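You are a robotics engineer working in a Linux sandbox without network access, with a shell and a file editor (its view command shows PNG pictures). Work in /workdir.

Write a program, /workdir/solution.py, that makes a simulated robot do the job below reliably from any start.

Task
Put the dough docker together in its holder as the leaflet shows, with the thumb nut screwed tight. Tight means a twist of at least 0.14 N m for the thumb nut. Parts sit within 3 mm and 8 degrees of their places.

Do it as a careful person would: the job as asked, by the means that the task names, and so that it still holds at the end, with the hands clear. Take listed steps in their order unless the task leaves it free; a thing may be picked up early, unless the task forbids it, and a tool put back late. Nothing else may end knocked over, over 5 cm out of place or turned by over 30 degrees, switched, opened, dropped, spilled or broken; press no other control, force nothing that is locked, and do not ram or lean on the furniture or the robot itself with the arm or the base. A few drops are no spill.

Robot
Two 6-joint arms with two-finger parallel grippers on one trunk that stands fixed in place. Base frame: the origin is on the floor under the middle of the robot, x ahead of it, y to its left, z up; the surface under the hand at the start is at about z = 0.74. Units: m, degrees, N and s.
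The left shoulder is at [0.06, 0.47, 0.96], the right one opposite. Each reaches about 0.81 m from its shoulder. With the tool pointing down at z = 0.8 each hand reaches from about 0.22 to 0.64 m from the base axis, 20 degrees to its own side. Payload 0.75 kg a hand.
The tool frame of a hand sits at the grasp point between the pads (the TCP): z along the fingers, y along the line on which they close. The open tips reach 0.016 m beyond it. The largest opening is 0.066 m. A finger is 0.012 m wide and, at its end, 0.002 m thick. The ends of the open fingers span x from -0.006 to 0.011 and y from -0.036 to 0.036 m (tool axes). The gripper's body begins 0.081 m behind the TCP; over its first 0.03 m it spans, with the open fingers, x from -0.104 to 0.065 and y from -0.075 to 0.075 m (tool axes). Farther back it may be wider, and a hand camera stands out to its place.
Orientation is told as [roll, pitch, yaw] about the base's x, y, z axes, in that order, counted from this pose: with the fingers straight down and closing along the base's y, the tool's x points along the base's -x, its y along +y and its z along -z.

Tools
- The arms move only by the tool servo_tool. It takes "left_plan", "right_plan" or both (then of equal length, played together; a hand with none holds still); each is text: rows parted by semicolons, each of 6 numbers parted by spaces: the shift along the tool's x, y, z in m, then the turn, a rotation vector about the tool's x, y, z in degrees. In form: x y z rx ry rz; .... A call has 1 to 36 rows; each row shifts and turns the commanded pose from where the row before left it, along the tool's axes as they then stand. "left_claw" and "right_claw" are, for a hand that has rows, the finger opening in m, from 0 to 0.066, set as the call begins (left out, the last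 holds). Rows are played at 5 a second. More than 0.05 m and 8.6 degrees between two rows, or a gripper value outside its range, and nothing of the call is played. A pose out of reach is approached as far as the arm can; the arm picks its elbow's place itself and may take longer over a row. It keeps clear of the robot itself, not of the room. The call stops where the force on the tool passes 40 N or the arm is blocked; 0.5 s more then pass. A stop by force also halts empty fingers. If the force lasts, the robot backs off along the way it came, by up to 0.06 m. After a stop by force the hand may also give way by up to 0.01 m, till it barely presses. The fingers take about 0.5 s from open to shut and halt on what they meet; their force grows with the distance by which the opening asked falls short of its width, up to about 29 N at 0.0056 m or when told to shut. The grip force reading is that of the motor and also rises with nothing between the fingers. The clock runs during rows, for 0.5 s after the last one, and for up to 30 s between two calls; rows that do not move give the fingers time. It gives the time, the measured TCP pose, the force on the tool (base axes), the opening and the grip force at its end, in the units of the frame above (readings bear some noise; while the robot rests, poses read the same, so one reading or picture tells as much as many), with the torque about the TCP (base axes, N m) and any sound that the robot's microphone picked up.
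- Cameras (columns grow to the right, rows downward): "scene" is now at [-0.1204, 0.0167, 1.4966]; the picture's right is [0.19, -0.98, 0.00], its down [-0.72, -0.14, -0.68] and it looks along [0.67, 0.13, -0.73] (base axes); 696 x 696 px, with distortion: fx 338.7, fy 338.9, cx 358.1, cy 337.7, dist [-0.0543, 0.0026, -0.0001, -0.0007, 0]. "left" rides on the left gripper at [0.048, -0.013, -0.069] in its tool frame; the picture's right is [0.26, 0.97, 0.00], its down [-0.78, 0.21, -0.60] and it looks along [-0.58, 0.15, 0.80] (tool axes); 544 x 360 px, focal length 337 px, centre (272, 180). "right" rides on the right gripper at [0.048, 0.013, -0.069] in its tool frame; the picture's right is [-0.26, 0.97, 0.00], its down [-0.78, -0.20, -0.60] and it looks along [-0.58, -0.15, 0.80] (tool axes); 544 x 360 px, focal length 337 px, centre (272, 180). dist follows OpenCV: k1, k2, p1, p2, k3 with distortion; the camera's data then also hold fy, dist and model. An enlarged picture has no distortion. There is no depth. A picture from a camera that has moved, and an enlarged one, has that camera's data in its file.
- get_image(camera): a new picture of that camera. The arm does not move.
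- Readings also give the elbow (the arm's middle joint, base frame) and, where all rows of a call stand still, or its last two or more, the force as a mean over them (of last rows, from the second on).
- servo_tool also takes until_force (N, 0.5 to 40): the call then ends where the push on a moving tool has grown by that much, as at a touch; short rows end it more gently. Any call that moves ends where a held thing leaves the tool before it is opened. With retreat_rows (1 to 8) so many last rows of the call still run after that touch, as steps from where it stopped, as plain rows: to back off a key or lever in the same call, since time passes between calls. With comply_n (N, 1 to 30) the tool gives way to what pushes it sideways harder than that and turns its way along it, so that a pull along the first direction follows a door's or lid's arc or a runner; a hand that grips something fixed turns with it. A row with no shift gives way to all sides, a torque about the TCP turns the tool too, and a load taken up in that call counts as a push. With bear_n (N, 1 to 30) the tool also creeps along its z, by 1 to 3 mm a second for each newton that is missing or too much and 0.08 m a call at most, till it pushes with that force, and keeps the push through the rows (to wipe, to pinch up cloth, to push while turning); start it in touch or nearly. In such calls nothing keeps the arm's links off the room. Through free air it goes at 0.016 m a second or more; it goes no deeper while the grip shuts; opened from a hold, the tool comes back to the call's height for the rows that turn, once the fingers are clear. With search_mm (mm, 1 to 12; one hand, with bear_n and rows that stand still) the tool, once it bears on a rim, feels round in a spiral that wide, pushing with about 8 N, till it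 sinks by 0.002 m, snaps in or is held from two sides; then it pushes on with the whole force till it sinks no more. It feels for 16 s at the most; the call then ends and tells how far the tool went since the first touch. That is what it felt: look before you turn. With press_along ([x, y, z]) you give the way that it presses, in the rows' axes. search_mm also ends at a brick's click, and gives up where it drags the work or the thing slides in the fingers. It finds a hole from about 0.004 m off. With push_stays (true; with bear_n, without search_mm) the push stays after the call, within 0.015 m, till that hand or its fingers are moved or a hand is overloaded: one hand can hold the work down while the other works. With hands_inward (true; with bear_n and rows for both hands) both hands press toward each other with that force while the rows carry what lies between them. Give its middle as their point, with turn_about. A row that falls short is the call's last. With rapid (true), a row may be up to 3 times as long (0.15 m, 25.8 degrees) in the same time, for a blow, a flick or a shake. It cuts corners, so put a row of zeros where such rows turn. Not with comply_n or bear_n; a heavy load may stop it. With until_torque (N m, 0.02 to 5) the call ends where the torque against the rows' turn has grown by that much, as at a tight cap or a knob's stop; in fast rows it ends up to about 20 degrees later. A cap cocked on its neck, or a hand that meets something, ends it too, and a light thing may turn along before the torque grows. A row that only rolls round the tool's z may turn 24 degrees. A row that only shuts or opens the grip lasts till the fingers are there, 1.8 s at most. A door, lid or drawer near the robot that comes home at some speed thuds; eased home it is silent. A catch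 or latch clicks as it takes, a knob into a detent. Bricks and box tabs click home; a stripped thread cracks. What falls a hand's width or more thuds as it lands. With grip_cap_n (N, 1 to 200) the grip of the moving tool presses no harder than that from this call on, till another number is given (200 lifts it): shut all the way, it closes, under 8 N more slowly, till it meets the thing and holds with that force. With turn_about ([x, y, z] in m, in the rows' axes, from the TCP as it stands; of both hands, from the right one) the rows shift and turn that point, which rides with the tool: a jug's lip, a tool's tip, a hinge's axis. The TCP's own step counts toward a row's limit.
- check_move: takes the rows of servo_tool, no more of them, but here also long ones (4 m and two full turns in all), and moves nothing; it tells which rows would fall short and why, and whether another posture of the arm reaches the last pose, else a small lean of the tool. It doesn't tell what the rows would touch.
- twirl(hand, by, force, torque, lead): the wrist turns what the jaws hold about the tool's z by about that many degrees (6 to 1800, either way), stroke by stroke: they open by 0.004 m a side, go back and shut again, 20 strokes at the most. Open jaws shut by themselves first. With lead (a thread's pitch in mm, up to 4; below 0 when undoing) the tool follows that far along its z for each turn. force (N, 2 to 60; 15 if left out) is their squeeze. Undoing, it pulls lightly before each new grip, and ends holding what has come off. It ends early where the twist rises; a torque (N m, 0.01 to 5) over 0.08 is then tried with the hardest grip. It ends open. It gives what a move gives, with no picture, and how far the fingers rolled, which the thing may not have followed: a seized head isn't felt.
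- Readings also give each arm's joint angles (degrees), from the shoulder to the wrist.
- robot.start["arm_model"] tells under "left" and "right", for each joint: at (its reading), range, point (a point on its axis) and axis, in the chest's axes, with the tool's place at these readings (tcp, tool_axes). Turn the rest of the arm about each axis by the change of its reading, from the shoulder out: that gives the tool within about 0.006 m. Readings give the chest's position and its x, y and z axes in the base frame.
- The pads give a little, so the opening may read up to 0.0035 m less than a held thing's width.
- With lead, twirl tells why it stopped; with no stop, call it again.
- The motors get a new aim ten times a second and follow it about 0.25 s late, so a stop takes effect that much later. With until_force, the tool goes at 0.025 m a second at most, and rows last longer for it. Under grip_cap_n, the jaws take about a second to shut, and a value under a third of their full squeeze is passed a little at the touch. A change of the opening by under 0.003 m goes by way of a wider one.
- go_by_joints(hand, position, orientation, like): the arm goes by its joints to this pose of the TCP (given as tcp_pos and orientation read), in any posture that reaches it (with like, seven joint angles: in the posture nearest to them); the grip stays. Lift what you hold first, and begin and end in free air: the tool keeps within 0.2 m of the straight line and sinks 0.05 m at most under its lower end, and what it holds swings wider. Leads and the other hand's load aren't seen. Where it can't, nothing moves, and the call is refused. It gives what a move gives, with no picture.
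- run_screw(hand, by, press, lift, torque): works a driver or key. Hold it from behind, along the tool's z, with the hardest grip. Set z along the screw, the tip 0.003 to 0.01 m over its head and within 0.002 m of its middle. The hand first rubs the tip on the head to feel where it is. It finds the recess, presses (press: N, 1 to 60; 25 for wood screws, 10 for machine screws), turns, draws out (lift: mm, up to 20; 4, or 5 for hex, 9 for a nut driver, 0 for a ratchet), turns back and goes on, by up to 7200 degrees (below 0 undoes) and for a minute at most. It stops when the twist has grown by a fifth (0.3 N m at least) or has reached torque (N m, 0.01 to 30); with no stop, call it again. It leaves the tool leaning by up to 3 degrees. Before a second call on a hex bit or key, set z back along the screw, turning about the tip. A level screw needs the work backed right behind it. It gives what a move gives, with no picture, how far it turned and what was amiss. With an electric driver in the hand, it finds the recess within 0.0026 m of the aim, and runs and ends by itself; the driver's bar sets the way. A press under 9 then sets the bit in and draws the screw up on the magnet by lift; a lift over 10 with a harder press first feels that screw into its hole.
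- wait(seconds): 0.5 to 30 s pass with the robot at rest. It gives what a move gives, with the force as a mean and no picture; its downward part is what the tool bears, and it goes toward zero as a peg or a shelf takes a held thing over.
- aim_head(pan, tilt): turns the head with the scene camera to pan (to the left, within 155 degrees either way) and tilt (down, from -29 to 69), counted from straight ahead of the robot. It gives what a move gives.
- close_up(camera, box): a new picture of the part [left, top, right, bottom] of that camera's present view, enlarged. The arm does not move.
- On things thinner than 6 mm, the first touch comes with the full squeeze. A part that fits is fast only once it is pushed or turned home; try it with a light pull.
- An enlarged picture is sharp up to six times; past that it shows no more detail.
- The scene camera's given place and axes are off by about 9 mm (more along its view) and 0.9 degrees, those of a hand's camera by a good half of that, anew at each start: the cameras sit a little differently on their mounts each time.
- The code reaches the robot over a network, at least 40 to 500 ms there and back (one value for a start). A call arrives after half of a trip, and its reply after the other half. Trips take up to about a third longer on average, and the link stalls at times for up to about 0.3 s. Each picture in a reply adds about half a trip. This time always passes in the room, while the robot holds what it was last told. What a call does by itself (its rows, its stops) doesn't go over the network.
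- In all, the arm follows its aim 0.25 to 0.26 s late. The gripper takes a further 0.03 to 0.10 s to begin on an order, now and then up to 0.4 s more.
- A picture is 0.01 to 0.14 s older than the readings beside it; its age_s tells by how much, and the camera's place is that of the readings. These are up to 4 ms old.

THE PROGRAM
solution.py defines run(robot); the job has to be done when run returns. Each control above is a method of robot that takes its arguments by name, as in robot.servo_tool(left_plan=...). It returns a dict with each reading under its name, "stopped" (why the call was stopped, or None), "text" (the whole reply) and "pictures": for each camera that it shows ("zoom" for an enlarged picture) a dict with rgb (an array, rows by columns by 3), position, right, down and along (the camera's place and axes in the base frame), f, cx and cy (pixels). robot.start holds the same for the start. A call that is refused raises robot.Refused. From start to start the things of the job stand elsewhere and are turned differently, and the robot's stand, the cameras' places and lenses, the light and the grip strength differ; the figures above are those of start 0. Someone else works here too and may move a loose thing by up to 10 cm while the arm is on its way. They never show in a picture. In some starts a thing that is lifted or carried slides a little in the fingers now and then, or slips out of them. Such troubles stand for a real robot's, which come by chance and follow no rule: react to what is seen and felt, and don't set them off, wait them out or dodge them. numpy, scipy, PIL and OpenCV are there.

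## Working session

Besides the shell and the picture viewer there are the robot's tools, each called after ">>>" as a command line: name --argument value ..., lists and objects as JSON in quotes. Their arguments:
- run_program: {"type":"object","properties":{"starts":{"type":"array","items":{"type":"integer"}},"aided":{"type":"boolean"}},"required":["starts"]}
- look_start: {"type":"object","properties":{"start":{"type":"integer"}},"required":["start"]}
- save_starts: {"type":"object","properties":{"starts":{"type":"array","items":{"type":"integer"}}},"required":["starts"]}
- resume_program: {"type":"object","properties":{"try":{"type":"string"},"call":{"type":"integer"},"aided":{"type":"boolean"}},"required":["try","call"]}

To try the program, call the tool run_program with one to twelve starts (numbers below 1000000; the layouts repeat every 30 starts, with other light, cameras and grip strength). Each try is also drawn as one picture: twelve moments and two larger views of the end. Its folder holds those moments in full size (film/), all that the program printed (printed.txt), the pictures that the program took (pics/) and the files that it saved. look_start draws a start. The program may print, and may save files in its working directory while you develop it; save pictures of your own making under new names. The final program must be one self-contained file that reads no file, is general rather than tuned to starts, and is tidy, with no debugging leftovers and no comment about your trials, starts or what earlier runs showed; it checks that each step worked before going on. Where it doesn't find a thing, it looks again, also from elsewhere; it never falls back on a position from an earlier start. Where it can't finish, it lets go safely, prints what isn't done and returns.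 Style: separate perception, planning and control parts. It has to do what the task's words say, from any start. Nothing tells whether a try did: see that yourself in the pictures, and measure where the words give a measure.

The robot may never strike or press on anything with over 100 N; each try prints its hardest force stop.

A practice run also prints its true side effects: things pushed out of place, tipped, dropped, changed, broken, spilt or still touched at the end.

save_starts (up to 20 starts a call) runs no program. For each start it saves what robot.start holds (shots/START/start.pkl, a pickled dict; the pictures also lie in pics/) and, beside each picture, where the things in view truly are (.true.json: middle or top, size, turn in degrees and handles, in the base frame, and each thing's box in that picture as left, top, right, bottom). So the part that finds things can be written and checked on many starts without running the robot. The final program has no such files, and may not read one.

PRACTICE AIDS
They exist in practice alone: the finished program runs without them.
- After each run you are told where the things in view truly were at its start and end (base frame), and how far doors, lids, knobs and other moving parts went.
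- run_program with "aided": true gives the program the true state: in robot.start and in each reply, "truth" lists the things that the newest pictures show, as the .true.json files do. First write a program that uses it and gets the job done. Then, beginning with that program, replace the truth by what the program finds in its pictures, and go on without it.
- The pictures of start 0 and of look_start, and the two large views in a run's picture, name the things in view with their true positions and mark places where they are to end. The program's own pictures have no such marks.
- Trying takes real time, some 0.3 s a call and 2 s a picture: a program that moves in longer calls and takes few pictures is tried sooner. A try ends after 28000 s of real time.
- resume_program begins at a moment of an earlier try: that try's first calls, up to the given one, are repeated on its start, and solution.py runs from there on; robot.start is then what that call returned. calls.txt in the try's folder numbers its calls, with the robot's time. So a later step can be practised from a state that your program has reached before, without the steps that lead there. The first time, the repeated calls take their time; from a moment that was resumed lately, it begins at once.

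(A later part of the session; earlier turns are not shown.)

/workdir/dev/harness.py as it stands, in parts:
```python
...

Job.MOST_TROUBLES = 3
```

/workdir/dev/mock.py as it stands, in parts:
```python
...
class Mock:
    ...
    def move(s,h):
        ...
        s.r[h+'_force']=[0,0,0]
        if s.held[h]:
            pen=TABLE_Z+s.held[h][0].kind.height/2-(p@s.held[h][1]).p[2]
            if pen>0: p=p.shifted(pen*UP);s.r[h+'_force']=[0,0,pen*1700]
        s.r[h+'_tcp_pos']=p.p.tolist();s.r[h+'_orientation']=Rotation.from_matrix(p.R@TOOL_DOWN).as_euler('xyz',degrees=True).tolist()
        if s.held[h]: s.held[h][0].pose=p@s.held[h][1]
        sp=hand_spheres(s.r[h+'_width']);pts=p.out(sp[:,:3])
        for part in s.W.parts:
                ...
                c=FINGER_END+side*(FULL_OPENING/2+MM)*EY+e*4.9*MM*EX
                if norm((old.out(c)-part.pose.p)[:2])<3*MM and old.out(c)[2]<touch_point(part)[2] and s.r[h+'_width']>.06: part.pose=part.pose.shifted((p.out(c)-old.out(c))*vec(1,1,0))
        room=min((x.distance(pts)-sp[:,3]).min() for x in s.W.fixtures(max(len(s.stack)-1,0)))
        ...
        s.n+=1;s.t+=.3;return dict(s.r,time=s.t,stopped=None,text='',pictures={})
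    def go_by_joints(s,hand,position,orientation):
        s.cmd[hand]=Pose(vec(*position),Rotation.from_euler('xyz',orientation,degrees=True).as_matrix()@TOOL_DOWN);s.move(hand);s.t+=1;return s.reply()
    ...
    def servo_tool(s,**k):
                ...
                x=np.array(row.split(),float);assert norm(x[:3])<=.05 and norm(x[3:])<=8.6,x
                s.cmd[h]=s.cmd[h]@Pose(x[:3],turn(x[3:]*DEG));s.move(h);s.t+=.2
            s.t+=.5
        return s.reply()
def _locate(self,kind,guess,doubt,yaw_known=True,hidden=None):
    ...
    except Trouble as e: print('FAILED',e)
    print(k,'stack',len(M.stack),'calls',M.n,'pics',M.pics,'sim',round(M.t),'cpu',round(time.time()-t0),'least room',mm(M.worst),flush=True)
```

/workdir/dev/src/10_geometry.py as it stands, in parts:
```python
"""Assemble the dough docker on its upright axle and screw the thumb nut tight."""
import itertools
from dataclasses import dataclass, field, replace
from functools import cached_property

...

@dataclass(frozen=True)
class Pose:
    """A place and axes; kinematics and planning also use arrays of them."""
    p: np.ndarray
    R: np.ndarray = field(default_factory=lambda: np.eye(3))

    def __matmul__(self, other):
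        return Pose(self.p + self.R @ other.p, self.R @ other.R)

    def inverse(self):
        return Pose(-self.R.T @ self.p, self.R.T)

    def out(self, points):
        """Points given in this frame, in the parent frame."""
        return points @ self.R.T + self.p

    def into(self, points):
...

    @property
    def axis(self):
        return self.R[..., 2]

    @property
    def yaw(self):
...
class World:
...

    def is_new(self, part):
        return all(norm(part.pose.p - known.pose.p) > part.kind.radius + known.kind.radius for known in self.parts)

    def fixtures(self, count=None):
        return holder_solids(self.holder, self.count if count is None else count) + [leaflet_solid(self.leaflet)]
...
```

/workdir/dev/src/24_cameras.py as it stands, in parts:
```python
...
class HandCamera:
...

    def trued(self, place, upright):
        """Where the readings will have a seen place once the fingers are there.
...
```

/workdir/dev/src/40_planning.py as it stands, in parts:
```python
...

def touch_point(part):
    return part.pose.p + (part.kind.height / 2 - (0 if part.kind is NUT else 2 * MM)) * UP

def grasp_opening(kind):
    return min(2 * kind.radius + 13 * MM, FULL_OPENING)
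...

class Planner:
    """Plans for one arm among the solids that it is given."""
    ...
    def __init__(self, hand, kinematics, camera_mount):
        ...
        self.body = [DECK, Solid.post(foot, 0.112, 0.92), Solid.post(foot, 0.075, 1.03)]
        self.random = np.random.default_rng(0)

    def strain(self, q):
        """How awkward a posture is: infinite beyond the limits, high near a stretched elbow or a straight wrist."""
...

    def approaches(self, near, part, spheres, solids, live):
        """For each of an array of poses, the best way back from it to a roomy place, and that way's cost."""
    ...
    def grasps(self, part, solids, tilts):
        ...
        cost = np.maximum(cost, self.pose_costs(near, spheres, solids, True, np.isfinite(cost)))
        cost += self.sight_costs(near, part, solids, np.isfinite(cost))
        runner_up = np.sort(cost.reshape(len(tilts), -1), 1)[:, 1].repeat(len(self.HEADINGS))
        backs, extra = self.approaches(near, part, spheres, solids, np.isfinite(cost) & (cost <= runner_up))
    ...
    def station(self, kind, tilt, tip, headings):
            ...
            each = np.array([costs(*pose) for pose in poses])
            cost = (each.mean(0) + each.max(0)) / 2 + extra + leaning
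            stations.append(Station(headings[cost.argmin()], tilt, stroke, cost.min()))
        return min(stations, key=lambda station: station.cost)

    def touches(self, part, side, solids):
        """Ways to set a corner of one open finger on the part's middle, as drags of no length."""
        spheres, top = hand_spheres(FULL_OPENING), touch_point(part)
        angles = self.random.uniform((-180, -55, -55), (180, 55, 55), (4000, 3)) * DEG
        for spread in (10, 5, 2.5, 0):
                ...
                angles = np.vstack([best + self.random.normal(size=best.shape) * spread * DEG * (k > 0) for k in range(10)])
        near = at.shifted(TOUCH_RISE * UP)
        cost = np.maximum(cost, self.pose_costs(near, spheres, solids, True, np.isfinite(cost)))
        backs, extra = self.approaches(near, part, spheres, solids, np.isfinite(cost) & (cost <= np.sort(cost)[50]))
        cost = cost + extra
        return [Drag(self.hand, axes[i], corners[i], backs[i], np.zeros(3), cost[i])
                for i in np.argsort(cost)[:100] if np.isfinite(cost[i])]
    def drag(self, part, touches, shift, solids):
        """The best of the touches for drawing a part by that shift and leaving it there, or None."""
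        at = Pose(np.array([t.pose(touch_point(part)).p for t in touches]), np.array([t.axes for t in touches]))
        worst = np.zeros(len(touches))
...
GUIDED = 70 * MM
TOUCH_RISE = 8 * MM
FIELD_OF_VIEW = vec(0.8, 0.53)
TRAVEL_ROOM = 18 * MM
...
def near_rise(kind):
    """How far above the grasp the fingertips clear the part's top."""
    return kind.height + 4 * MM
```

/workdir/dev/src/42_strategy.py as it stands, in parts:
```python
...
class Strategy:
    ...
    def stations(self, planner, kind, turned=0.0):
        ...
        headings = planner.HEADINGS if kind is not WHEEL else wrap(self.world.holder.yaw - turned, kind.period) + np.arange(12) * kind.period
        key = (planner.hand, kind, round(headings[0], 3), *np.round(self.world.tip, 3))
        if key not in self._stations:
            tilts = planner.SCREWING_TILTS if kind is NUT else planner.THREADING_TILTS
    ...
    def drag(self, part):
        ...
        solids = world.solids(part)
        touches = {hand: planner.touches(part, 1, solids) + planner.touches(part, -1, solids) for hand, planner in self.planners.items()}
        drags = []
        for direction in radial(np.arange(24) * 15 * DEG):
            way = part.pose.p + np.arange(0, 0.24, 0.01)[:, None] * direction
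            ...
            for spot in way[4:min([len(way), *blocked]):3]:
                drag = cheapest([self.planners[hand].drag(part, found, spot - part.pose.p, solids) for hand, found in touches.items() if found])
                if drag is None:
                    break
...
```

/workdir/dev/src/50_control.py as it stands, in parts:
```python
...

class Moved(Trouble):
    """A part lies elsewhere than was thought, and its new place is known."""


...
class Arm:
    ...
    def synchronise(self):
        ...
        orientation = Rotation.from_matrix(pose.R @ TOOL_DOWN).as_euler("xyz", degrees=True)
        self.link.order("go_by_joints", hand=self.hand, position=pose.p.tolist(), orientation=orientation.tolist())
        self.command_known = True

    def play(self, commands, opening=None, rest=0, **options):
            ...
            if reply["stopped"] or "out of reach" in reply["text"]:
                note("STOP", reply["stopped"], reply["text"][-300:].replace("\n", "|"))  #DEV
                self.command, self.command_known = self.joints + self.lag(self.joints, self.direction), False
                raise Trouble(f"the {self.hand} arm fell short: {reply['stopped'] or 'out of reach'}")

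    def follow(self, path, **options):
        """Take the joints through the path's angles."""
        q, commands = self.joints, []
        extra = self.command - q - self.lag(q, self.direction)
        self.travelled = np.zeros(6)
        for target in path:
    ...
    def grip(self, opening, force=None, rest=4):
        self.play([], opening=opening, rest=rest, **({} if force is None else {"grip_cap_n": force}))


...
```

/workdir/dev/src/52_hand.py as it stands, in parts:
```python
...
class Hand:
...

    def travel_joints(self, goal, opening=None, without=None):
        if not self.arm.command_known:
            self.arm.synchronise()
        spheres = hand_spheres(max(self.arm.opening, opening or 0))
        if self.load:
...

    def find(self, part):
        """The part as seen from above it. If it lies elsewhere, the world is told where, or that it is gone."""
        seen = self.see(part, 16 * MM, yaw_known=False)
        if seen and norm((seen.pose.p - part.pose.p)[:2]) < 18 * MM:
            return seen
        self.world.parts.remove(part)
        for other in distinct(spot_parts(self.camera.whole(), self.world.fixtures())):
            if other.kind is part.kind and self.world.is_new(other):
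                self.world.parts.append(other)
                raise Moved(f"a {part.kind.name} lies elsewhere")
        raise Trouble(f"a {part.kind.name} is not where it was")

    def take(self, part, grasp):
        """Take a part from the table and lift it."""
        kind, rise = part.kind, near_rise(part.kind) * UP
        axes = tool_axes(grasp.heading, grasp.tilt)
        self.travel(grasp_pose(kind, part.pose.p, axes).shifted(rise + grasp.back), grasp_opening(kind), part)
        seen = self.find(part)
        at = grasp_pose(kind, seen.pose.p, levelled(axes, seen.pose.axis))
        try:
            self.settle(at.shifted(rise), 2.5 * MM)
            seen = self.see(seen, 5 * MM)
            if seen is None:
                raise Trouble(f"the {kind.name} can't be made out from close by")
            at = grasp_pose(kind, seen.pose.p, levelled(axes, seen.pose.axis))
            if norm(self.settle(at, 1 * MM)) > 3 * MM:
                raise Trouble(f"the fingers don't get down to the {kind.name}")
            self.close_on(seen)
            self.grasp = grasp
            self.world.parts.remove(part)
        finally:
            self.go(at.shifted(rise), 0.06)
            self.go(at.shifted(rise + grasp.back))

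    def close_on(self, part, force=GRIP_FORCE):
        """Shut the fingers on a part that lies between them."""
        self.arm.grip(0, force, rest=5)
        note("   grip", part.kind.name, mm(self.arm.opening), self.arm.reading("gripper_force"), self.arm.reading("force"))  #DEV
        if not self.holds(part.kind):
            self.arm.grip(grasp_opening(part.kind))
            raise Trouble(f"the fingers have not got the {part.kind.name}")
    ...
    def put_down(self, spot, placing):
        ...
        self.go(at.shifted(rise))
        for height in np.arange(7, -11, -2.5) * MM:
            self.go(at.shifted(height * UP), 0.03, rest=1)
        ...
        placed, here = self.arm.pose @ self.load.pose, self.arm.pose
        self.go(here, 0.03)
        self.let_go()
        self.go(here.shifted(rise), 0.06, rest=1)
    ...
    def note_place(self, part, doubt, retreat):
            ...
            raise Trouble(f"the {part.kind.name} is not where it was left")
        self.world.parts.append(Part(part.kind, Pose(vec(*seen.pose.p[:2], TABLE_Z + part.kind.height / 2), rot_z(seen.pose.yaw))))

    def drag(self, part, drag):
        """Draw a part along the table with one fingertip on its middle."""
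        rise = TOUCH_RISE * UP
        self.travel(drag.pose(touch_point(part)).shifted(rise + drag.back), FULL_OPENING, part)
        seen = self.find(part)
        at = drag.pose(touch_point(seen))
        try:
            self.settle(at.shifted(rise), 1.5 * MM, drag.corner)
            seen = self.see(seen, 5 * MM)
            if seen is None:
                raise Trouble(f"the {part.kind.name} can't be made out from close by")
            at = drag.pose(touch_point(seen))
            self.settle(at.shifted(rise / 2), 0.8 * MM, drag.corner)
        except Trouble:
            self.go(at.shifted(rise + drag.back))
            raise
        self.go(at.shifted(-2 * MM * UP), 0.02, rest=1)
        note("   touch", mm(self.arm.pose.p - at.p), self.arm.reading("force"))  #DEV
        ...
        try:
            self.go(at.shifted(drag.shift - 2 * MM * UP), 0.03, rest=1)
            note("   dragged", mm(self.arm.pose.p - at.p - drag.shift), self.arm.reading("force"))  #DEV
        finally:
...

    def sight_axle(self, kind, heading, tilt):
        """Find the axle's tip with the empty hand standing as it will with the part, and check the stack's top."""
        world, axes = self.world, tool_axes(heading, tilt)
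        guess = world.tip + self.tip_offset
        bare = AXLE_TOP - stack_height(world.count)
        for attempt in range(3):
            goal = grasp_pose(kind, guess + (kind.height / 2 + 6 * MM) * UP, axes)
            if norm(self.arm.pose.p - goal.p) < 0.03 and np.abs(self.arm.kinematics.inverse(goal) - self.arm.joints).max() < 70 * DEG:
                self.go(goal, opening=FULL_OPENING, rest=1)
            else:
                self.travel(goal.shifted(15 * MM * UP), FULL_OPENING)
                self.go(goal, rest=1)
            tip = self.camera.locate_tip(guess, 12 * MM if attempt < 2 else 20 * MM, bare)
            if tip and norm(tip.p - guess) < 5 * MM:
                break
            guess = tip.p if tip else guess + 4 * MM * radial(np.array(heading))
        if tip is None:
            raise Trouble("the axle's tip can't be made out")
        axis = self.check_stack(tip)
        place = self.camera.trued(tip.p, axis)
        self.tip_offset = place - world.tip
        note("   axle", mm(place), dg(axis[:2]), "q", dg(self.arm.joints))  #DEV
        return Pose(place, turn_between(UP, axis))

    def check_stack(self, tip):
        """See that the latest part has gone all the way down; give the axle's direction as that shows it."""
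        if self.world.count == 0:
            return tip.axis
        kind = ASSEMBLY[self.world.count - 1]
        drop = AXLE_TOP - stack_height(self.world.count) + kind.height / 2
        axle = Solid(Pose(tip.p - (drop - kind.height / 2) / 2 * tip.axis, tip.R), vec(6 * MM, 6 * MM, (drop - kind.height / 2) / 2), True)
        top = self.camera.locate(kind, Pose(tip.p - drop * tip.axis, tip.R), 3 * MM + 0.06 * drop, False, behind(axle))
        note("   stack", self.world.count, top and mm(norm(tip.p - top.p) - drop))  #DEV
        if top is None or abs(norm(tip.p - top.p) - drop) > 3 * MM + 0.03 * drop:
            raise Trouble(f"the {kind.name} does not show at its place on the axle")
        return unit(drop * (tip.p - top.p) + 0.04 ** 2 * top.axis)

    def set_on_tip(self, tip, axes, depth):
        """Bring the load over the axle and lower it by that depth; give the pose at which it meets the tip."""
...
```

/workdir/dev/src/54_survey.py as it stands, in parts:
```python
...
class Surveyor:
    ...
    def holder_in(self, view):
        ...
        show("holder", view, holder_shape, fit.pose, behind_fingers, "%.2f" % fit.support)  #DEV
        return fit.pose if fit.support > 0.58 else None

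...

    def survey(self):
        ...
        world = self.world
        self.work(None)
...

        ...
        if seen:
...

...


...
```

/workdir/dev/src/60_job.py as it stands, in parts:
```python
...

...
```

```bash
cd /workdir; python3 - <<'E'
exec(open('/workdir/dev/ed.py').read())
# ---------------- planning
between('40_planning.py','def touch_point(part):','def grasp_opening','''def touch_lead(kind, direction):
    """Where a fingertip goes, from a part's middle, to move it that way: into its bore, or else behind it."""
    return 2 * MM * UP - (kind.radius + 9 * MM) * direction if kind is NUT else (kind.height / 2 - 2 * MM) * UP


''')
between('40_planning.py','@dataclass\nclass Drag:','class Planner','''@dataclass
class Drag:
    """How to move a part along the table by `shift`, with one corner of an open finger `lead` from its middle."""
    hand: str
    axes: np.ndarray
    corner: np.ndarray
    lead: np.ndarray
    back: np.ndarray
    shift: np.ndarray
    cost: float

    def pose(self, part):
        return Pose(part.pose.p + self.lead - self.axes @ self.corner, self.axes)


''')
sub('40_planning.py',
("""        self.random = np.random.default_rng(0)
""","""        self.random = np.random.default_rng(0)
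        self.failures = []
"""),
("""        cost += self.sight_costs(near, part, solids, np.isfinite(cost))
        runner_up""","""        cost += self.sight_costs(near, part, solids, np.isfinite(cost)) + self.failure_costs(part.pose.p, heading)
        runner_up"""),
("""    def approaches(self, near""","""    def failure_costs(self, place, headings):
        \"\"\"A cost for the headings that have failed at that place.\"\"\"
        return sum(2.0 * (np.abs(wrap(headings - heading)) < 25 * DEG) for spot, heading in self.failures if norm(spot - place) < 25 * MM)

    def approaches(self, near"""),
("""            cost = (each.mean(0) + each.max(0)) / 2 + extra + leaning
""","""            cost = (each.mean(0) + each.max(0)) / 2 + extra + leaning + self.failure_costs(tip, headings)
"""),
("""    def touches(self, part, side, solids):
        \"\"\"Ways to set a corner of one open finger on the part's middle, as drags of no length.\"\"\"
        spheres, top = hand_spheres(FULL_OPENING), touch_point(part)
""","""    def touches(self, part, lead, side, solids):
        \"\"\"Ways to set a corner of one open finger so far from the part's middle, as drags of no length.\"\"\"
        spheres, top = hand_spheres(FULL_OPENING), part.pose.p + lead
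        solids = solids + [part.solid] * (part.kind is NUT)
"""),
("""        near = at.shifted(TOUCH_RISE * UP)
""","""        near = at.shifted(touch_rise(part.kind) * UP)
"""),
("Drag(self.hand, axes[i], corners[i], backs[i], np.zeros(3), cost[i])","Drag(self.hand, axes[i], corners[i], lead, backs[i], np.zeros(3), cost[i])"),
("t.pose(touch_point(part)).p","t.pose(part).p"),
("TOUCH_RISE = 8 * MM\n",""),
("""    return kind.height + 4 * MM
""","""    return kind.height + 4 * MM


def touch_rise(kind):
    \"\"\"The same above the place from which a fingertip moves the part.\"\"\"
    return (13 if kind is NUT else 8) * MM
"""))
sub('42_strategy.py',
("""        key = (planner.hand, kind, round(headings[0], 3), *np.round(self.world.tip, 3))
""","""        key = (planner.hand, len(planner.failures), kind, round(headings[0], 3), *np.round(self.world.tip, 3))
"""),
("""        touches = {hand: planner.touches(part, 1, solids) + planner.touches(part, -1, solids) for hand, planner in self.planners.items()}
        drags = []
""","""
        @cache
        def touches(planner, *lead):
            return [touch for side in (1, -1) for touch in planner.touches(part, vec(*lead), side, solids)]

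        drags = []
"""),
("""                drag = cheapest([self.planners[hand].drag(part, found, spot - part.pose.p, solids) for hand, found in touches.items() if found])
""","""                drag = cheapest(planner.drag(part, touches(planner, *touch_lead(kind, direction)), spot - part.pose.p, solids)
                                for planner in self.planners.values())
"""))
sub('40_planning.py',("""        at = Pose(np.array([t.pose(part).p""","""        if not touches:
            return None
        at = Pose(np.array([t.pose(part).p"""))
sub('10_geometry.py',("from functools import cached_property","from functools import cache, cached_property"))
# ---------------- control
sub('50_control.py',
("""class Moved(Trouble):
    \"\"\"A part lies elsewhere than was thought, and its new place is known.\"\"\"
""","""class Stopped(Trouble):
    \"\"\"The robot ended a move early.\"\"\"
"""),
("""raise Trouble(f"the {self.hand} arm fell short""","""raise Stopped(f"the {self.hand} arm fell short"""),
("""                note("STOP", reply["stopped"], reply["text"][-300:].replace("\\n", "|"))  #DEV
                self.command, self.command_known = self.joints + self.lag(self.joints, self.direction), False
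""","""                note("STOP", reply["stopped"] or reply["text"][:300].replace("\\n", "|"), "F", self.reading("force"), "T", self.reading("torque"))  #DEV
                self.command, self.command_known = self.joints, False
"""),
("""    def follow(self, path, **options):
        \"\"\"Take the joints through the path's angles.\"\"\"
""","""    def follow(self, path, **options):
        \"\"\"Take the joints through the path's angles.\"\"\"
        if not self.command_known:
            self.synchronise()
"""),
("""        self.play([], opening=opening, rest=rest, **({} if force is None else {"grip_cap_n": force}))
""","""        with suppress(Stopped):
            self.play([], opening=opening, rest=rest, **({} if force is None else {"grip_cap_n": force}))
"""))
sub('10_geometry.py',("import itertools\n","import itertools\nfrom contextlib import suppress\n"))
between('52_hand.py','    def travel_joints','        spheres = hand_spheres(max','''    def travel_joints(self, goal, opening=None, without=None):
''')
between('52_hand.py','    def find(self, part):','    def close_on','''    def find(self, part):
        """The part as seen from above it. If it lies elsewhere, the world is told where, or that it is gone."""
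        seen = self.see(part, 16 * MM, yaw_known=False)
        if seen and norm((seen.pose.p - part.pose.p)[:2]) < 18 * MM:
            return seen
        self.world.parts.remove(part)
        others = [other for other in distinct(spot_parts(self.camera.whole(), self.world.fixtures())) if other.kind is part.kind]
        self.world.enter(sorted(others, key=lambda other: norm(other.pose.p - part.pose.p)))
        raise Trouble(f"a {part.kind.name} is not where it was")

    def see_closely(self, part):
        seen = self.see(part, 5 * MM) or self.see(part, 12 * MM, yaw_known=False)
        if seen is None:
            raise Trouble(f"the {part.kind.name} can't be made out from close by")
        return seen

    def take(self, part, grasp):
        """Take a part from the table and lift it."""
        kind, rise = part.kind, near_rise(part.kind) * UP
        axes = tool_axes(grasp.heading, grasp.tilt)
        self.planner.failures.append((part.pose.p, grasp.heading))
        self.travel(grasp_pose(kind, part.pose.p, axes).shifted(rise + grasp.back), grasp_opening(kind), part)
        seen = self.find(part)
        upright = seen.pose.axis
        at = grasp_pose(kind, seen.pose.p, levelled(axes, upright))
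        try:
            for _ in range(3):
                self.settle(at.shifted(rise), 2.5 * MM)
                seen = self.see_closely(seen)
                upright = unit(upright + seen.pose.axis)
                at = grasp_pose(kind, seen.pose.p, levelled(axes, upright))
                if self.reach_down(at):
                    break
            else:
                raise Trouble(f"the fingers don't get down to the {kind.name}")
            self.close_on(Part(kind, Pose(seen.pose.p, turn_between(seen.pose.axis, upright) @ seen.pose.R)))
            self.grasp = grasp
            self.world.parts.remove(part)
            self.planner.failures.pop()
        finally:
            self.go(at.shifted(rise), 0.06)
            self.go(at.shifted(rise + grasp.back))

    def reach_down(self, pose):
        """Lower the open fingers to the pose, or till they just touch the table; tell whether they are there."""
        miss = self.settle(pose, 1 * MM)
        if self.arm.push > TOUCHING - 2:
            self.go(pose.shifted((miss[2] + 0.8 * MM) * UP), 0.03, rest=1)
            miss = self.arm.pose.p - pose.p
            note("   eased", mm(miss), self.arm.reading("force"))  #DEV
        return norm(miss[:2]) < 3 * MM and miss[2] < 5.5 * MM

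''')
sub('52_hand.py',
("""        for height in np.arange(7, -11, -2.5) * MM:""","""        for height in np.arange(6, -13, -2.5) * MM:"""),
("""        self.go(here, 0.03)
        self.let_go()""","""        self.go(here.shifted(1 * MM * UP), 0.03, rest=1)
        self.let_go()"""),
("""        self.world.parts.append(Part(part.kind, Pose(vec(*seen.pose.p[:2], TABLE_Z + part.kind.height / 2), rot_z(seen.pose.yaw))))
""","""        self.world.parts.append(Part(part.kind, Pose(vec(*seen.pose.p[:2], TABLE_Z + part.kind.height / 2), rot_z(seen.pose.yaw))))
"""))
between('52_hand.py','    def drag(self, part, drag):','        self.go(at.shifted(-2 * MM * UP), 0.02','''    def drag(self, part, drag):
        """Move a part along the table with one fingertip."""
        rise = touch_rise(part.kind) * UP
        self.travel(drag.pose(part).shifted(rise + drag.back), FULL_OPENING, part)
        seen = self.find(part)
        at = drag.pose(seen)
        try:
            self.settle(at.shifted(rise), 1.5 * MM, drag.corner)
            seen = self.see_closely(seen)
            at = drag.pose(seen)
            self.settle(at.shifted(rise / 2), 0.8 * MM, drag.corner)
        except Trouble:
            self.go(at.shifted(rise + drag.back))
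            raise
''')
sub('52_hand.py',("""            self.go(at.shifted(drag.shift - 2 * MM * UP), 0.03, rest=1)
""","""            self.go(at.shifted(drag.shift + 0.3 * norm(drag.lead[:2]) * unit(drag.shift) - 2 * MM * UP), 0.03, rest=1)
"""))
between('52_hand.py','    def sight_axle','    def set_on_tip','''    def sight_axle(self, kind, heading, tilt):
        """Find the axle's tip with the empty hand standing as it will with the part, and check the stack's top."""
        world, axes = self.world, tool_axes(heading, tilt)
        guess = world.tip + self.tip_offset
        self.planner.failures.append((world.tip, heading))
        for attempt in range(3):
            goal = grasp_pose(kind, guess + (kind.height / 2 + 6 * MM) * UP, axes)
            if norm(self.arm.pose.p - goal.p) < 0.03 and np.abs(self.arm.kinematics.inverse(goal) - self.arm.joints).max() < 70 * DEG:
                self.go(goal, opening=FULL_OPENING, rest=1)
            else:
                self.travel(goal.shifted(15 * MM * UP), FULL_OPENING)
                self.go(goal, rest=1)
            tip = self.camera.locate_tip(guess, 12 * MM if attempt < 2 else 20 * MM, AXLE_TOP - stack_height(world.count))
            if tip and norm(tip.p - guess) < 5 * MM:
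                break
            guess = tip.p if tip else guess + 4 * MM * radial(np.array(heading))
        if tip is None:
            raise Trouble("the axle's tip can't be made out")
        tip = self.check_stack(tip)
        place = self.camera.trued(tip.p, tip.axis)
        self.tip_offset = place - world.tip
        self.planner.failures.pop()
        note("   axle", mm(place), dg(tip.axis[:2]), "q", dg(self.arm.joints))  #DEV
        return Pose(place, tip.R)

    def check_stack(self, tip):
        """See that the latest part has gone all the way down; give the tip's pose as refined by that."""
        world = self.world
        refined = self.camera.locate_stack(tip, world.count)
        if refined is None:
            kind = ASSEMBLY[world.count - 1]
            if self.camera.locate_stack(tip, world.count - 1):
                world.count -= 1
            raise Trouble(f"the {kind.name} does not show at its place on the axle")
        return refined

''')
sub('24_cameras.py',("""    def trued(self""","""    def locate_stack(self, tip, count):
        \"\"\"The tip's pose, refined by the uppermost of so many parts on the axle; None if that one is not there.\"\"\"
        if count == 0:
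            return tip
        kind, bare = ASSEMBLY[count - 1], AXLE_TOP - stack_height(count)
        drop = bare + kind.height / 2
        axle = Solid(Pose(tip.p - bare / 2 * tip.axis, tip.R), vec(6 * MM, 6 * MM, bare / 2), True)
        top = self.locate(kind, Pose(tip.p - drop * tip.axis, tip.R), 5 * MM + 0.06 * drop, False, behind(axle))
        note("   stack", count, top and mm(norm(tip.p - top.p) - drop))  #DEV
        if top is None or abs(norm(tip.p - top.p) - drop) > 8 * MM:
            return None
        axis = unit(drop * (tip.p - top.p) + 0.04 ** 2 * top.axis)
        ray = unit(tip.p - (self.arm.pose @ self.mount).p)
        return Pose(tip.p + 0.6 * ((top.p + drop * axis - tip.p) @ ray) * ray, turn_between(UP, axis))

    def trued(self"""))
sub('10_geometry.py',("""    def fixtures(self, count=None):""","""    def enter(self, parts):
        \"\"\"Add those of the parts that are new and still missing.\"\"\"
        for part in parts:
            if self.missing(part.kind) > 0 and self.is_new(part):
                self.parts.append(part)
                note("   +", part.kind.name, mm(part.pose.p))  #DEV

    def fixtures(self, count=None):"""))
open('/workdir/dev/src/53_nut.py','w').write('''

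# ---- Screwing the nut on ---------------------------------------------------------------------

class NutDriver:
    """Turns the nut stroke by stroke. The hand may lean, so it swings around the axle rather than rolling."""

    OVERLAP = 12 * DEG
    PITCH = 1 * MM
    TRAVEL = AXLE_TOP - stack_height(len(STACK))
    RUNNING_GRIP, RUNNING_TWIST = 10.0, 0.12
    TIGHTENING_GRIP, TIGHTENING_TWIST = 22.0, 0.2

    def __init__(self, hand, station):
        """Find the tip from all sides of the stroke, as the readings' errors differ between them."""
        self.hand, self.station = hand, station
        self.headings = np.linspace(station.heading - station.stroke, station.heading, int(station.stroke / (50 * DEG)) + 2)
        self.tips = [hand.sight_axle(NUT, heading, station.tilt) for heading in self.headings]
        self.heading, self.depth, self.yaw = station.heading, 2 * MM, 0.0

    def foot(self, heading, depth):
        """The pose of the nut's foot, so far below the tip, for the hand at that heading."""
        values = [np.interp(heading, self.headings, column) for column in np.array([(*t.p, *t.axis) for t in self.tips]).T]
        return Pose(values[:3] - depth * UP, turn_between(UP, unit(vec(*values[3:]))))

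    def pose(self, heading, depth):
        foot, axes = self.foot(heading, depth), tool_axes(heading, self.station.tilt)
        if self.hand.load:
            return self.hand.holding(foot, axes)
        return grasp_pose(NUT, foot.p + NUT.height / 2 * foot.axis, levelled(axes, foot.axis))

    def swing(self, heading, press, speed, **options):
        """Swing the hand to that heading at so many degrees a second."""
        arm, start = self.hand.arm, self.heading
        count = int(abs(heading - start) / (speed * DEG) * 5) + 1
        poses = [self.pose(start + share * (heading - start), self.depth + press) for share in np.r_[0, eased(count)]]
        before = arm.pose
        try:
            arm.follow([arm.kinematics.inverse(self.hand.planner.within_reach(pose)) for pose in poses], rest=1, **options)
        finally:
            turned = wrap((arm.pose @ before.inverse()).yaw - (heading - start) / 2) + (heading - start) / 2
            self.heading += turned
            note("   swing", dg(turned), "F", arm.reading("force"), "T", arm.reading("torque"), "w", mm(arm.opening), "lag", dg(arm.command - arm.joints))  #DEV
            if self.hand.load:
                self.yaw += turned
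                self.depth -= turned / (2 * np.pi) * self.PITCH

    def start(self):
        """Set the nut in the hand on the tip."""
        hand, station = self.hand, self.station
        hand.set_on_tip(self.foot(station.heading, 0), tool_axes(station.heading, station.tilt), 4 * MM)
        self.yaw = (hand.arm.pose @ hand.load.pose).yaw
        self.depth = min(self.foot(station.heading, 0).p[2] - hand.arm.pose.out(hand.load.foot)[2], 3 * MM)
        hand.world.count += 1

    def stroke(self, press, speed, twist):
        """Turn the nut and let it go; tell whether it held against that twist."""
        try:
            self.swing(self.headings[0], press, speed, until_torque=twist)
            return False
        except Stopped:
            return True
        finally:
            self.hand.let_go()

    def look(self):
        """The nut as seen between the open fingers."""
        foot = self.foot(self.heading, self.depth)
        guess = Part(NUT, Pose(foot.p + NUT.height / 2 * foot.axis, foot.R @ rot_z(self.yaw)))
        seen = self.hand.see_closely(guess)
        if norm((seen.pose.p - guess.pose.p)[:2]) > 5 * MM or angle_between(seen.pose.axis, foot.axis) > 12 * DEG:
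            raise Trouble("the nut does not sit straight on the axle")
        self.depth += 0.5 * (guess.pose.p - seen.pose.p)[2]
        note("   nut depth", mm(self.depth), "slip", dg(wrap(seen.pose.yaw - self.yaw, NUT.period)))  #DEV
        self.yaw += wrap(seen.pose.yaw - self.yaw, NUT.period)
        return Part(NUT, Pose(vec(*seen.pose.p[:2], foot.p[2] + NUT.height / 2), foot.R @ rot_z(self.yaw)))

    def regrip(self, force):
        """Go back and take the nut anew, with each pad across two lobes."""
        last = self.station.heading + self.OVERLAP
        self.swing(last - (last - self.yaw - NUT.period / 2) % NUT.period, 0, 36)
        nut = self.look()
        self.hand.settle(grasp_pose(NUT, nut.pose.p, levelled(tool_axes(self.heading, self.station.tilt), nut.pose.axis)), 1.3 * MM)
        self.hand.close_on(nut, force)

    def screw(self):
        """Run the nut down to the stack and tighten it."""
        for _ in range(int(2 * self.TRAVEL / self.PITCH * 2 * np.pi / self.station.stroke)):
            if not self.hand.load:
                self.regrip(self.RUNNING_GRIP)
            if self.stroke(2 * MM if self.depth < 5 * MM else 0.5 * MM, 30, self.RUNNING_TWIST):
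                break
        else:
            raise Trouble("the nut does not run down the thread")
        note("=== seated")  #DEV
        for _ in range(4):
            self.regrip(self.TIGHTENING_GRIP)
            if self.stroke(0.5 * MM, 8, self.TIGHTENING_TWIST):
                return
        raise Trouble("the nut does not get tight")

    def leave(self):
        self.hand.go(self.pose(self.heading, -10 * MM), 0.06)
''')
# ---------------- survey
between('54_survey.py','    def survey(self):','def clearly_seen','''    def survey(self):
        """Find the missing parts: first with the head's camera, then with a hand's where that could not see."""
        world = self.world
        self.work(None)
        if world.holder is None:
            self.anchor()
            self.work(None)
        whole, points, hiding = self.scene.whole(), self.table_points(), world.fixtures() + [DECK]
        known, world.parts = world.parts, []
        world.enter(distinct([item for view in self.scene.tiles(whole, points) for item in spot_parts(view, world.fixtures())]))
        world.enter([part for part in known if not clearly_seen(whole, part.pose.p[None], hiding)[0]])
        doubt = np.where(clearly_seen(whole, points, hiding), 0.03, 1.0)
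        doubt *= np.exp(-np.maximum(np.linalg.norm(points - world.holder.p, axis=1) - 0.2, 0) / 0.15)
        for _ in range(8):
            note("survey", *[world.missing(kind) for kind in KINDS])  #DEV
            if world.complete:
                return
            self.search(points, doubt)

    def search(self, points, doubt):
        """Look with a hand from where most of the doubtful places show, and lower the doubt about those."""
        world, hiding = self.world, self.world.fixtures() + [DECK]
        likeliest = np.argsort(-doubt * self.hands["left"].planner.random.uniform(0.5, 1, len(doubt)))[:200]
        options = self.lookouts(points[likeliest[0]]) + self.lookouts(world.holder.p)[::3]
        hand, pose = max(options, key=lambda o: doubt[likeliest] @ in_sight(o[0].camera.outlook(o[1]), points[likeliest], hiding))
        self.work(hand).travel(pose, FULL_OPENING)
        view = hand.camera.whole()
        seen = self.holder_in(view)
        if seen:
            view.pose, view.tool = [world.holder @ seen.inverse() @ pose for pose in (view.pose, view.tool)]
        parts = distinct(spot_parts(view, world.fixtures()))
        offsets = [known.pose.p - part.pose.p for part in parts for known in world.parts
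                   if known.kind is part.kind and norm(known.pose.p - part.pose.p) < 30 * MM]
        offset = np.median(offsets, 0) if offsets and not seen else 0
        world.enter([Part(part.kind, part.pose.shifted(offset)) for part in parts])
        doubt[clearly_seen(view, points, hiding)] *= 0.05


''')
sub('54_survey.py',("fit.support > 0.58 else","fit.support > 0.63 else"))
sub('10_geometry.py',("""    def is_new(self""","""    @property
    def complete(self):
        return all(self.missing(kind) <= 0 for kind in KINDS)

    def is_new(self"""))
between('60_job.py','        if kind is NUT:\n','XXXX' if 0 else None,'''        if kind is NUT:
            self.driver = NutDriver(hand, station)
            hand.take(transfer.part, transfer.grasp)
            return self.driver.start()
        tip = hand.sight_axle(kind, station.heading, station.tilt)
        hand.take(transfer.part, transfer.grasp)
        hand.thread(tip, station)

    def empty_hands(self):
        for hand in self.hands.values():
            if hand.load and hand.holds(hand.load.kind):
                part = Part(hand.load.kind, hand.arm.pose @ hand.load.pose)
                relay = self.strategy.relay_with(part, replace(hand.grasp, cost=0))
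                if relay is None:
                    raise Trouble(f"there is no place to put the {part.kind.name} down")
                hand.put_down(relay.spot, relay.placing)
            hand.load = None

    def advance(self):
        if self.world.count == len(ASSEMBLY):
            self.driver.screw()
            self.tight = True
            self.driver.leave()
            return
        self.empty_hands()
        if not self.world.complete:
            self.surveyor.survey()
        self.step()

    def do(self):
        self.prepare()
        troubles = 0
        while not self.tight:
            try:
                self.advance()
            except (Trouble, self.link.robot.Refused) as trouble:
                note("TROUBLE", trouble)  #DEV
                troubles += 1
                if troubles == self.MOST_TROUBLES:
                    raise Trouble(str(trouble)) from trouble
        self.surveyor.work(None)


def run(robot):
    job = Job(robot)
    try:
        job.do()
    except Trouble as trouble:
        print("Not done:", trouble)
''')
sub('60_job.py',("        self.last_hand = None\n        self.tight","        self.last_hand = self.driver = None\n        self.tight"))
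# mock
p='/workdir/dev/mock.py';s=open(p).read()
s=s.replace("""if norm((old.out(c)-part.pose.p)[:2])<3*MM and old.out(c)[2]<touch_point(part)[2] and""","""if norm((old.out(c)-part.pose.p)[:2])<(17 if part.kind is NUT else 3)*MM and old.out(c)[2]<part.pose.p[2]+part.kind.height/2-2*MM and""")
s=s.replace("""        if s.held[h]: s.held[h][0].pose=p@s.held[h][1]
""","""        if s.held[h]:
            part=s.held[h][0];part.pose=p@s.held[h][1]
            if part.kind is NUT and norm((part.pose.p-s.W.tip)[:2])<.003 and part.foot[2]<s.W.tip[2]:
                s.turns-=wrap((p@old.inverse()).yaw)/2/np.pi;part.pose=Pose(s.W.tip+(8-min(s.turns,10.7))*MM*UP,part.pose.R)
""")
s=s.replace("s.move(h);s.t+=.2\n","s.move(h);s.t+=.2\n                if 'until_torque' in k and s.turns>10.7: s.cmd[h]=s.pose(h);return dict(s.reply(),stopped='torque')\n")
s=s.replace("'stack',len(M.stack),","'stack',len(M.stack),'turns',round(M.turns,1),")
open(p,'w').write(s)
E
sed -i 's/^Job.MOST_TROUBLES = 3/Job.MOST_TROUBLES = 5/' dev/harness.py; dev/build.sh ""; (timeout 280 python3 dev/mock.py 0 14 2>&1 | tail -30) & (timeout 280 python3 dev/mock.py 2 -v 2>&1 | grep -v -E "miss|lower|axle|stack |grip|down|on tip" | cut -c1-200 | head -60); wait
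```

```text
[   4   37.4] tidy end bush [ 525.7 -127.2  745. ] Relay 0.4 [ 290.  -130.   745.5]
[  18   67.8] put [ 289.9 -129.8  740.9]
[  21   72.6] tidy wheel spacer [524.5  34.3 745. ] Drag 4.9 [49.5 49.5  0. ]
[  23   84.4] !! out of view wheel spacer [160.9814  13.6567]
[  26   89.2]    touch [-0. -0. -2.] [0, 0, 0]
[  27   92.8]    dragged [ 0. -0. -2.] [0, 0, 0]
[  29   95.8] tidy wheel spacer [ 656.2 -134.3  745. ] Relay 4.0 [270.  -70.  744.9]
[  46  137.4] put [270.8 -68.7 741.4]
[  49  142.2] tidy end bush [596.5 -27.5 745. ] Relay 1.6 [390.  -70.  745.5]
[  63  172.4] put [390.1 -68.4 741. ]
[  66  177.4] tidy thumb nut [513.6 108.1 750. ] Relay 5.0 [390. 250. 750.]
[  81  211.6] put [391.5 249.8 741.2]
[  84  216.6] === part 0 end bush [ 289.9 -129.8  745.5] left heading 85.0 tilt 25.0 station 120.0 0.0 cost 0.3
[  99  253.6] === part 1 pin wheel [478.3 327.1 746. ] left heading 55.0 tilt 20.0 station 122.0 0.0 cost 0.1
[ 112  283.0] === part 2 wheel spacer [270.7 -68.7 744.9] left heading 50.0 tilt 20.0 station 120.0 0.0 cost 0.1
[ 125  311.0] === part 3 pin wheel [274.3 225.7 746. ] left heading 15.0 tilt 20.0 station 123.0 0.0 cost 0.1
[ 138  341.2] === part 4 wheel spacer [333.  -84.7 745. ] left heading 95.0 tilt 20.0 station 120.0 0.0 cost 0.2
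[ 151  369.4] === part 5 pin wheel [477.2 429.9 746. ] left heading 240.0 tilt 20.0 station 39.0 0.0 cost 0.1
[ 165  407.0] === part 6 wheel spacer [342.1  -2.4 745. ] left heading 225.0 tilt 15.0 station 165.0 0.0 cost 0.3
[ 180  444.6] === part 7 pin wheel [593.9 162.6 746. ] left heading 110.0 tilt 20.0 station 162.0 0.0 cost 0.1
[ 195  487.8] === part 8 wheel spacer [387.8  29.  745. ] left heading 165.0 tilt 25.0 station 120.0 0.0 cost 0.5
[ 212  542.2] === part 9 pin wheel [466.4 245.7 746. ] left heading 70.0 tilt 25.0 station 164.0 0.0 cost 0.3
[ 229  594.0] === part 10 wheel spacer [572.4  87.5 744.9] left heading 110.0 tilt 20.0 station 120.0 0.0 cost 1.5
[ 244  631.4] === part 11 pin wheel [372.5 168.8 746. ] left heading 210.0 tilt 25.0 station 114.0 0.0 cost 0.5
[ 259  672.0] === part 12 end bush [390.1 -68.4 745.5] left heading 160.0 tilt 25.0 station 120.0 0.0 cost 0.3
[ 274  714.0] === part 13 thumb nut [391.5 249.8 750. ] left heading 80.0 tilt 10.0 station 105.0 180.0 cost 0.3
[ 291  766.4]    swing -180.0 F [0, 0, 0] T [-0.02, -0.03, -0.01] w 28.0 lag [-0.2 -2.5  0.3  0.2 -0.5  0.2]
[ 294  776.8]    swing 172.5 F [0, 0, 0] T [-0.02, -0.03, -0.01] w 47.0 lag [-0.2 -2.5  0.3  0.2 -0.5 -0.2]
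[ 294  777.2]    nut depth 3.0 slip 0.0
[ 297  787.4]    swing -172.5 F [0, 0, 0] T [-0.02, -0.03, -0.01] w 28.0 lag [-0.2 -2.5  0.3  0.2 -0.5  0.2]
[ 300  798.2]    swing 180.0 F [0, 0, 0] T [-0.02, -0.03, -0.01] w 47.0 lag [-0.2 -2.5  0.3  0.2 -0.5 -0.2]
[ 300  798.6]    nut depth 3.2 slip -0.0
[ 303  809.2]    swing -180.0 F [0, 0, 0] T [-0.02, -0.03, -0.01] w 28.0 lag [-0.2 -2.5  0.3  0.2 -0.5  0.2]
[ 306  820.0]    swing 180.0 F [0, 0, 0] T [-0.02, -0.03, -0.01] w 47.0 lag [-0.2 -2.5  0.3  0.2 -0.5 -0.2]
[ 306  820.4]    nut depth 3.6 slip -0.0
[ 309  831.0]    swing -180.0 F [0, 0, 0] T [-0.02, -0.03, -0.01] w 28.0 lag [-0.2 -2.5  0.3  0.2 -0.5  0.2]
[ 312  841.8]    swing 180.0 F [0, 0, 0] T [-0.02, -0.03, -0.01] w 47.0 lag [-0.2 -2.5  0.3  0.2 -0.5 -0.2]
[ 312  842.2]    nut depth 4.0 slip -0.0
[ 315  852.8]    swing -180.0 F [0, 0, 0] T [-0.02, -0.03, -0.01] w 28.0 lag [-0.2 -2.5  0.3  0.2 -0.5  0.2]
[ 318  863.6]    swing 180.0 F [0, 0, 0] T [-0.02, -0.03, -0.01] w 47.0 lag [-0.2 -2.5  0.3  0.2 -0.5 -0.2]
[ 318  864.0]    nut depth 4.5 slip -0.0
[ 321  874.6]    swing -180.0 F [0, 0, 0] T [-0.02, -0.03, -0.01] w 28.0 lag [-0.2 -2.5  0.3  0.2 -0.5  0.2]
[ 324  885.4]    swing 180.0 F [0, 0, 0] T [-0.02, -0.03, -0.01] w 47.0 lag [-0.2 -2.5  0.3  0.2 -0.5 -0.2]
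[ 324  885.8]    nut depth 5.0 slip -0.0
[ 327  896.4]    swing -180.0 F [0, 0, 0] T [-0.02, -0.03, -0.01] w 28.0 lag [-0.2 -2.5  0.3  0.2 -0.5  0.2]
[ 330  907.2]    swing 180.0 F [0, 0, 0] T [-0.02, -0.03, -0.01] w 47.0 lag [-0.2 -2.5  0.3  0.2 -0.5 -0.2]
[ 330  907.6]    nut depth 5.5 slip -0.0
[ 333  918.0]    swing -180.0 F [0, 0, 0] T [-0.02, -0.03, -0.01] w 28.0 lag [-0.2 -2.5  0.3  0.2 -0.5  0.2]
[ 336  928.6]    swing 180.0 F [0, 0, 0] T [-0.02, -0.03, -0.01] w 47.0 lag [-0.2 -2.5  0.3  0.2 -0.5 -0.2]
[ 336  929.0]    nut depth 6.0 slip -0.0
[ 339  939.4]    swing -180.0 F [0, 0, 0] T [-0.02, -0.03, -0.01] w 28.0 lag [-0.2 -2.5  0.3  0.2 -0.5  0.2]
[ 342  950.0]    swing 180.0 F [0, 0, 0] T [-0.02, -0.03, -0.01] w 47.0 lag [-0.2 -2.5  0.3  0.2 -0.5 -0.2]
[ 342  950.4]    nut depth 6.5 slip -0.0
[ 345  960.8]    swing -180.0 F [0, 0, 0] T [-0.02, -0.03, -0.01] w 28.0 lag [-0.2 -2.5  0.3  0.2 -0.5  0.2]
[ 348  971.4]    swing 180.0 F [0, 0, 0] T [-0.02, -0.03, -0.01] w 47.0 lag [-0.2 -2.5  0.3  0.2 -0.5 -0.2]
[ 348  971.8]    nut depth 7.0 slip -0.0
[ 351  982.2]    swing -180.0 F [0, 0, 0] T [-0.02, -0.03, -0.01] w 28.0 lag [-0.2 -2.5  0.3  0.2 -0.5  0.2]
[ 354  992.8]    swing 180.0 F [0, 0, 0] T [-0.02, -0.03, -0.01] w 47.0 lag [-0.2 -2.5  0.3  0.2 -0.5 -0.2]
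[ 354  993.2]    nut depth 7.5 slip -0.0
[ 357 1003.6]    swing -180.0 F [0, 0, 0] T [-0.02, -0.03, -0.01] w 28.0 lag [-0.2 -2.5  0.3  0.2 -0.5  0.2]
[ 365 1067.7] STOP torque F [0, 0, 0] T [-0.01, -0.02, 0.01]
[ 371 1077.3] STOP torque F [0, 0, 0] T [-0.01, -0.02, 0.01]
0 stack 14 turns 10.7 calls 375 pics 120 sim 1087 cpu 18 least room 1.7
[ 408 1228.5] STOP torque F [0, 0, 0] T [0.03, 0.01, 0.05]
[ 414 1238.1] STOP torque F [0, 0, 0] T [0.03, 0.01, 0.05]
14 stack 14 turns 10.7 calls 418 pics 126 sim 1247 cpu 20 least room 1.4
```

```bash
cd /workdir; python3 - <<'E'
exec(open('/workdir/dev/ed.py').read())
sub('50_control.py',
("""        self.link.order("go_by_joints", hand=self.hand, position=pose.p.tolist(), orientation=orientation.tolist())
""","""        self.link.order("go_by_joints", hand=self.hand, position=pose.p.tolist(), orientation=orientation.tolist(),
                        like=self.reading("joint angles"))
"""),
("""                self.command, self.command_known = self.joints, False
""","""                self.command, self.direction = self.joints, np.zeros(6)
                self.command_known = "commanded pose is now the measured one" in reply["text"]
"""))
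p='/workdir/dev/mock.py';s=open(p).read()
s=s.replace("position,orientation):","position,orientation,like=None):")
open(p,'w').write(s)
p='/workdir/dev/harness.py';s=open(p).read()
s=s.replace("""            return r
        return call""","""            if name == "close_up" and r.get("truth") and "nut" in _T.get("watch", "nut"):
                for t in r["truth"]:
                    if t["name"] == "thumb nut" and t["centre"][2] > 0.85: note("      true nut", t["centre"], t["yaw"], t["tilt"], {k: v for k, v in t.items() if k not in ("name", "centre", "yaw", "tilt", "size", "box", "foot_top_z")})
            return r
        return call""")
open(p,'w').write(s)
E
python3 - <<'E'
import pickle
f=open('/workdir/runs/016_start0/replies.pkl','rb')
for n in range(130):
    name,a,r=pickle.load(f)
    if n in(128,127): print(name,type(r.get('truth')),str(r.get('truth'))[:300])
E
dev/build.sh ""
```

```text
servo_tool <class 'list'> [{'name': 'end bush', 'centre': [0.269, -0.068, 0.745], 'size': [0.028, 0.027, 0.011], 'yaw': 173.0, 'tilt': 0, 'foot_top_z': [0.74, 0.751]}, {'name': 'pin wheel', 'centre': [0.222, 0.221, 0.746], 'size': [0.056, 0.056, 0.012], 'yaw': -2.0, 'tilt': 0, 'foot_top_z': [0.74, 0.752]}, {'name': 'wheel sp
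close_up <class 'list'> [{'name': 'end bush', 'centre': [0.269, -0.068, 0.745], 'size': [0.028, 0.027, 0.011], 'yaw': 173.0, 'tilt': 0, 'foot_top_z': [0.74, 0.751]}, {'name': 'pin wheel', 'centre': [0.222, 0.221, 0.746], 'size': [0.056, 0.056, 0.012], 'yaw': -2.0, 'tilt': 0, 'foot_top_z': [0.74, 0.752]}, {'name': 'wheel sp
```

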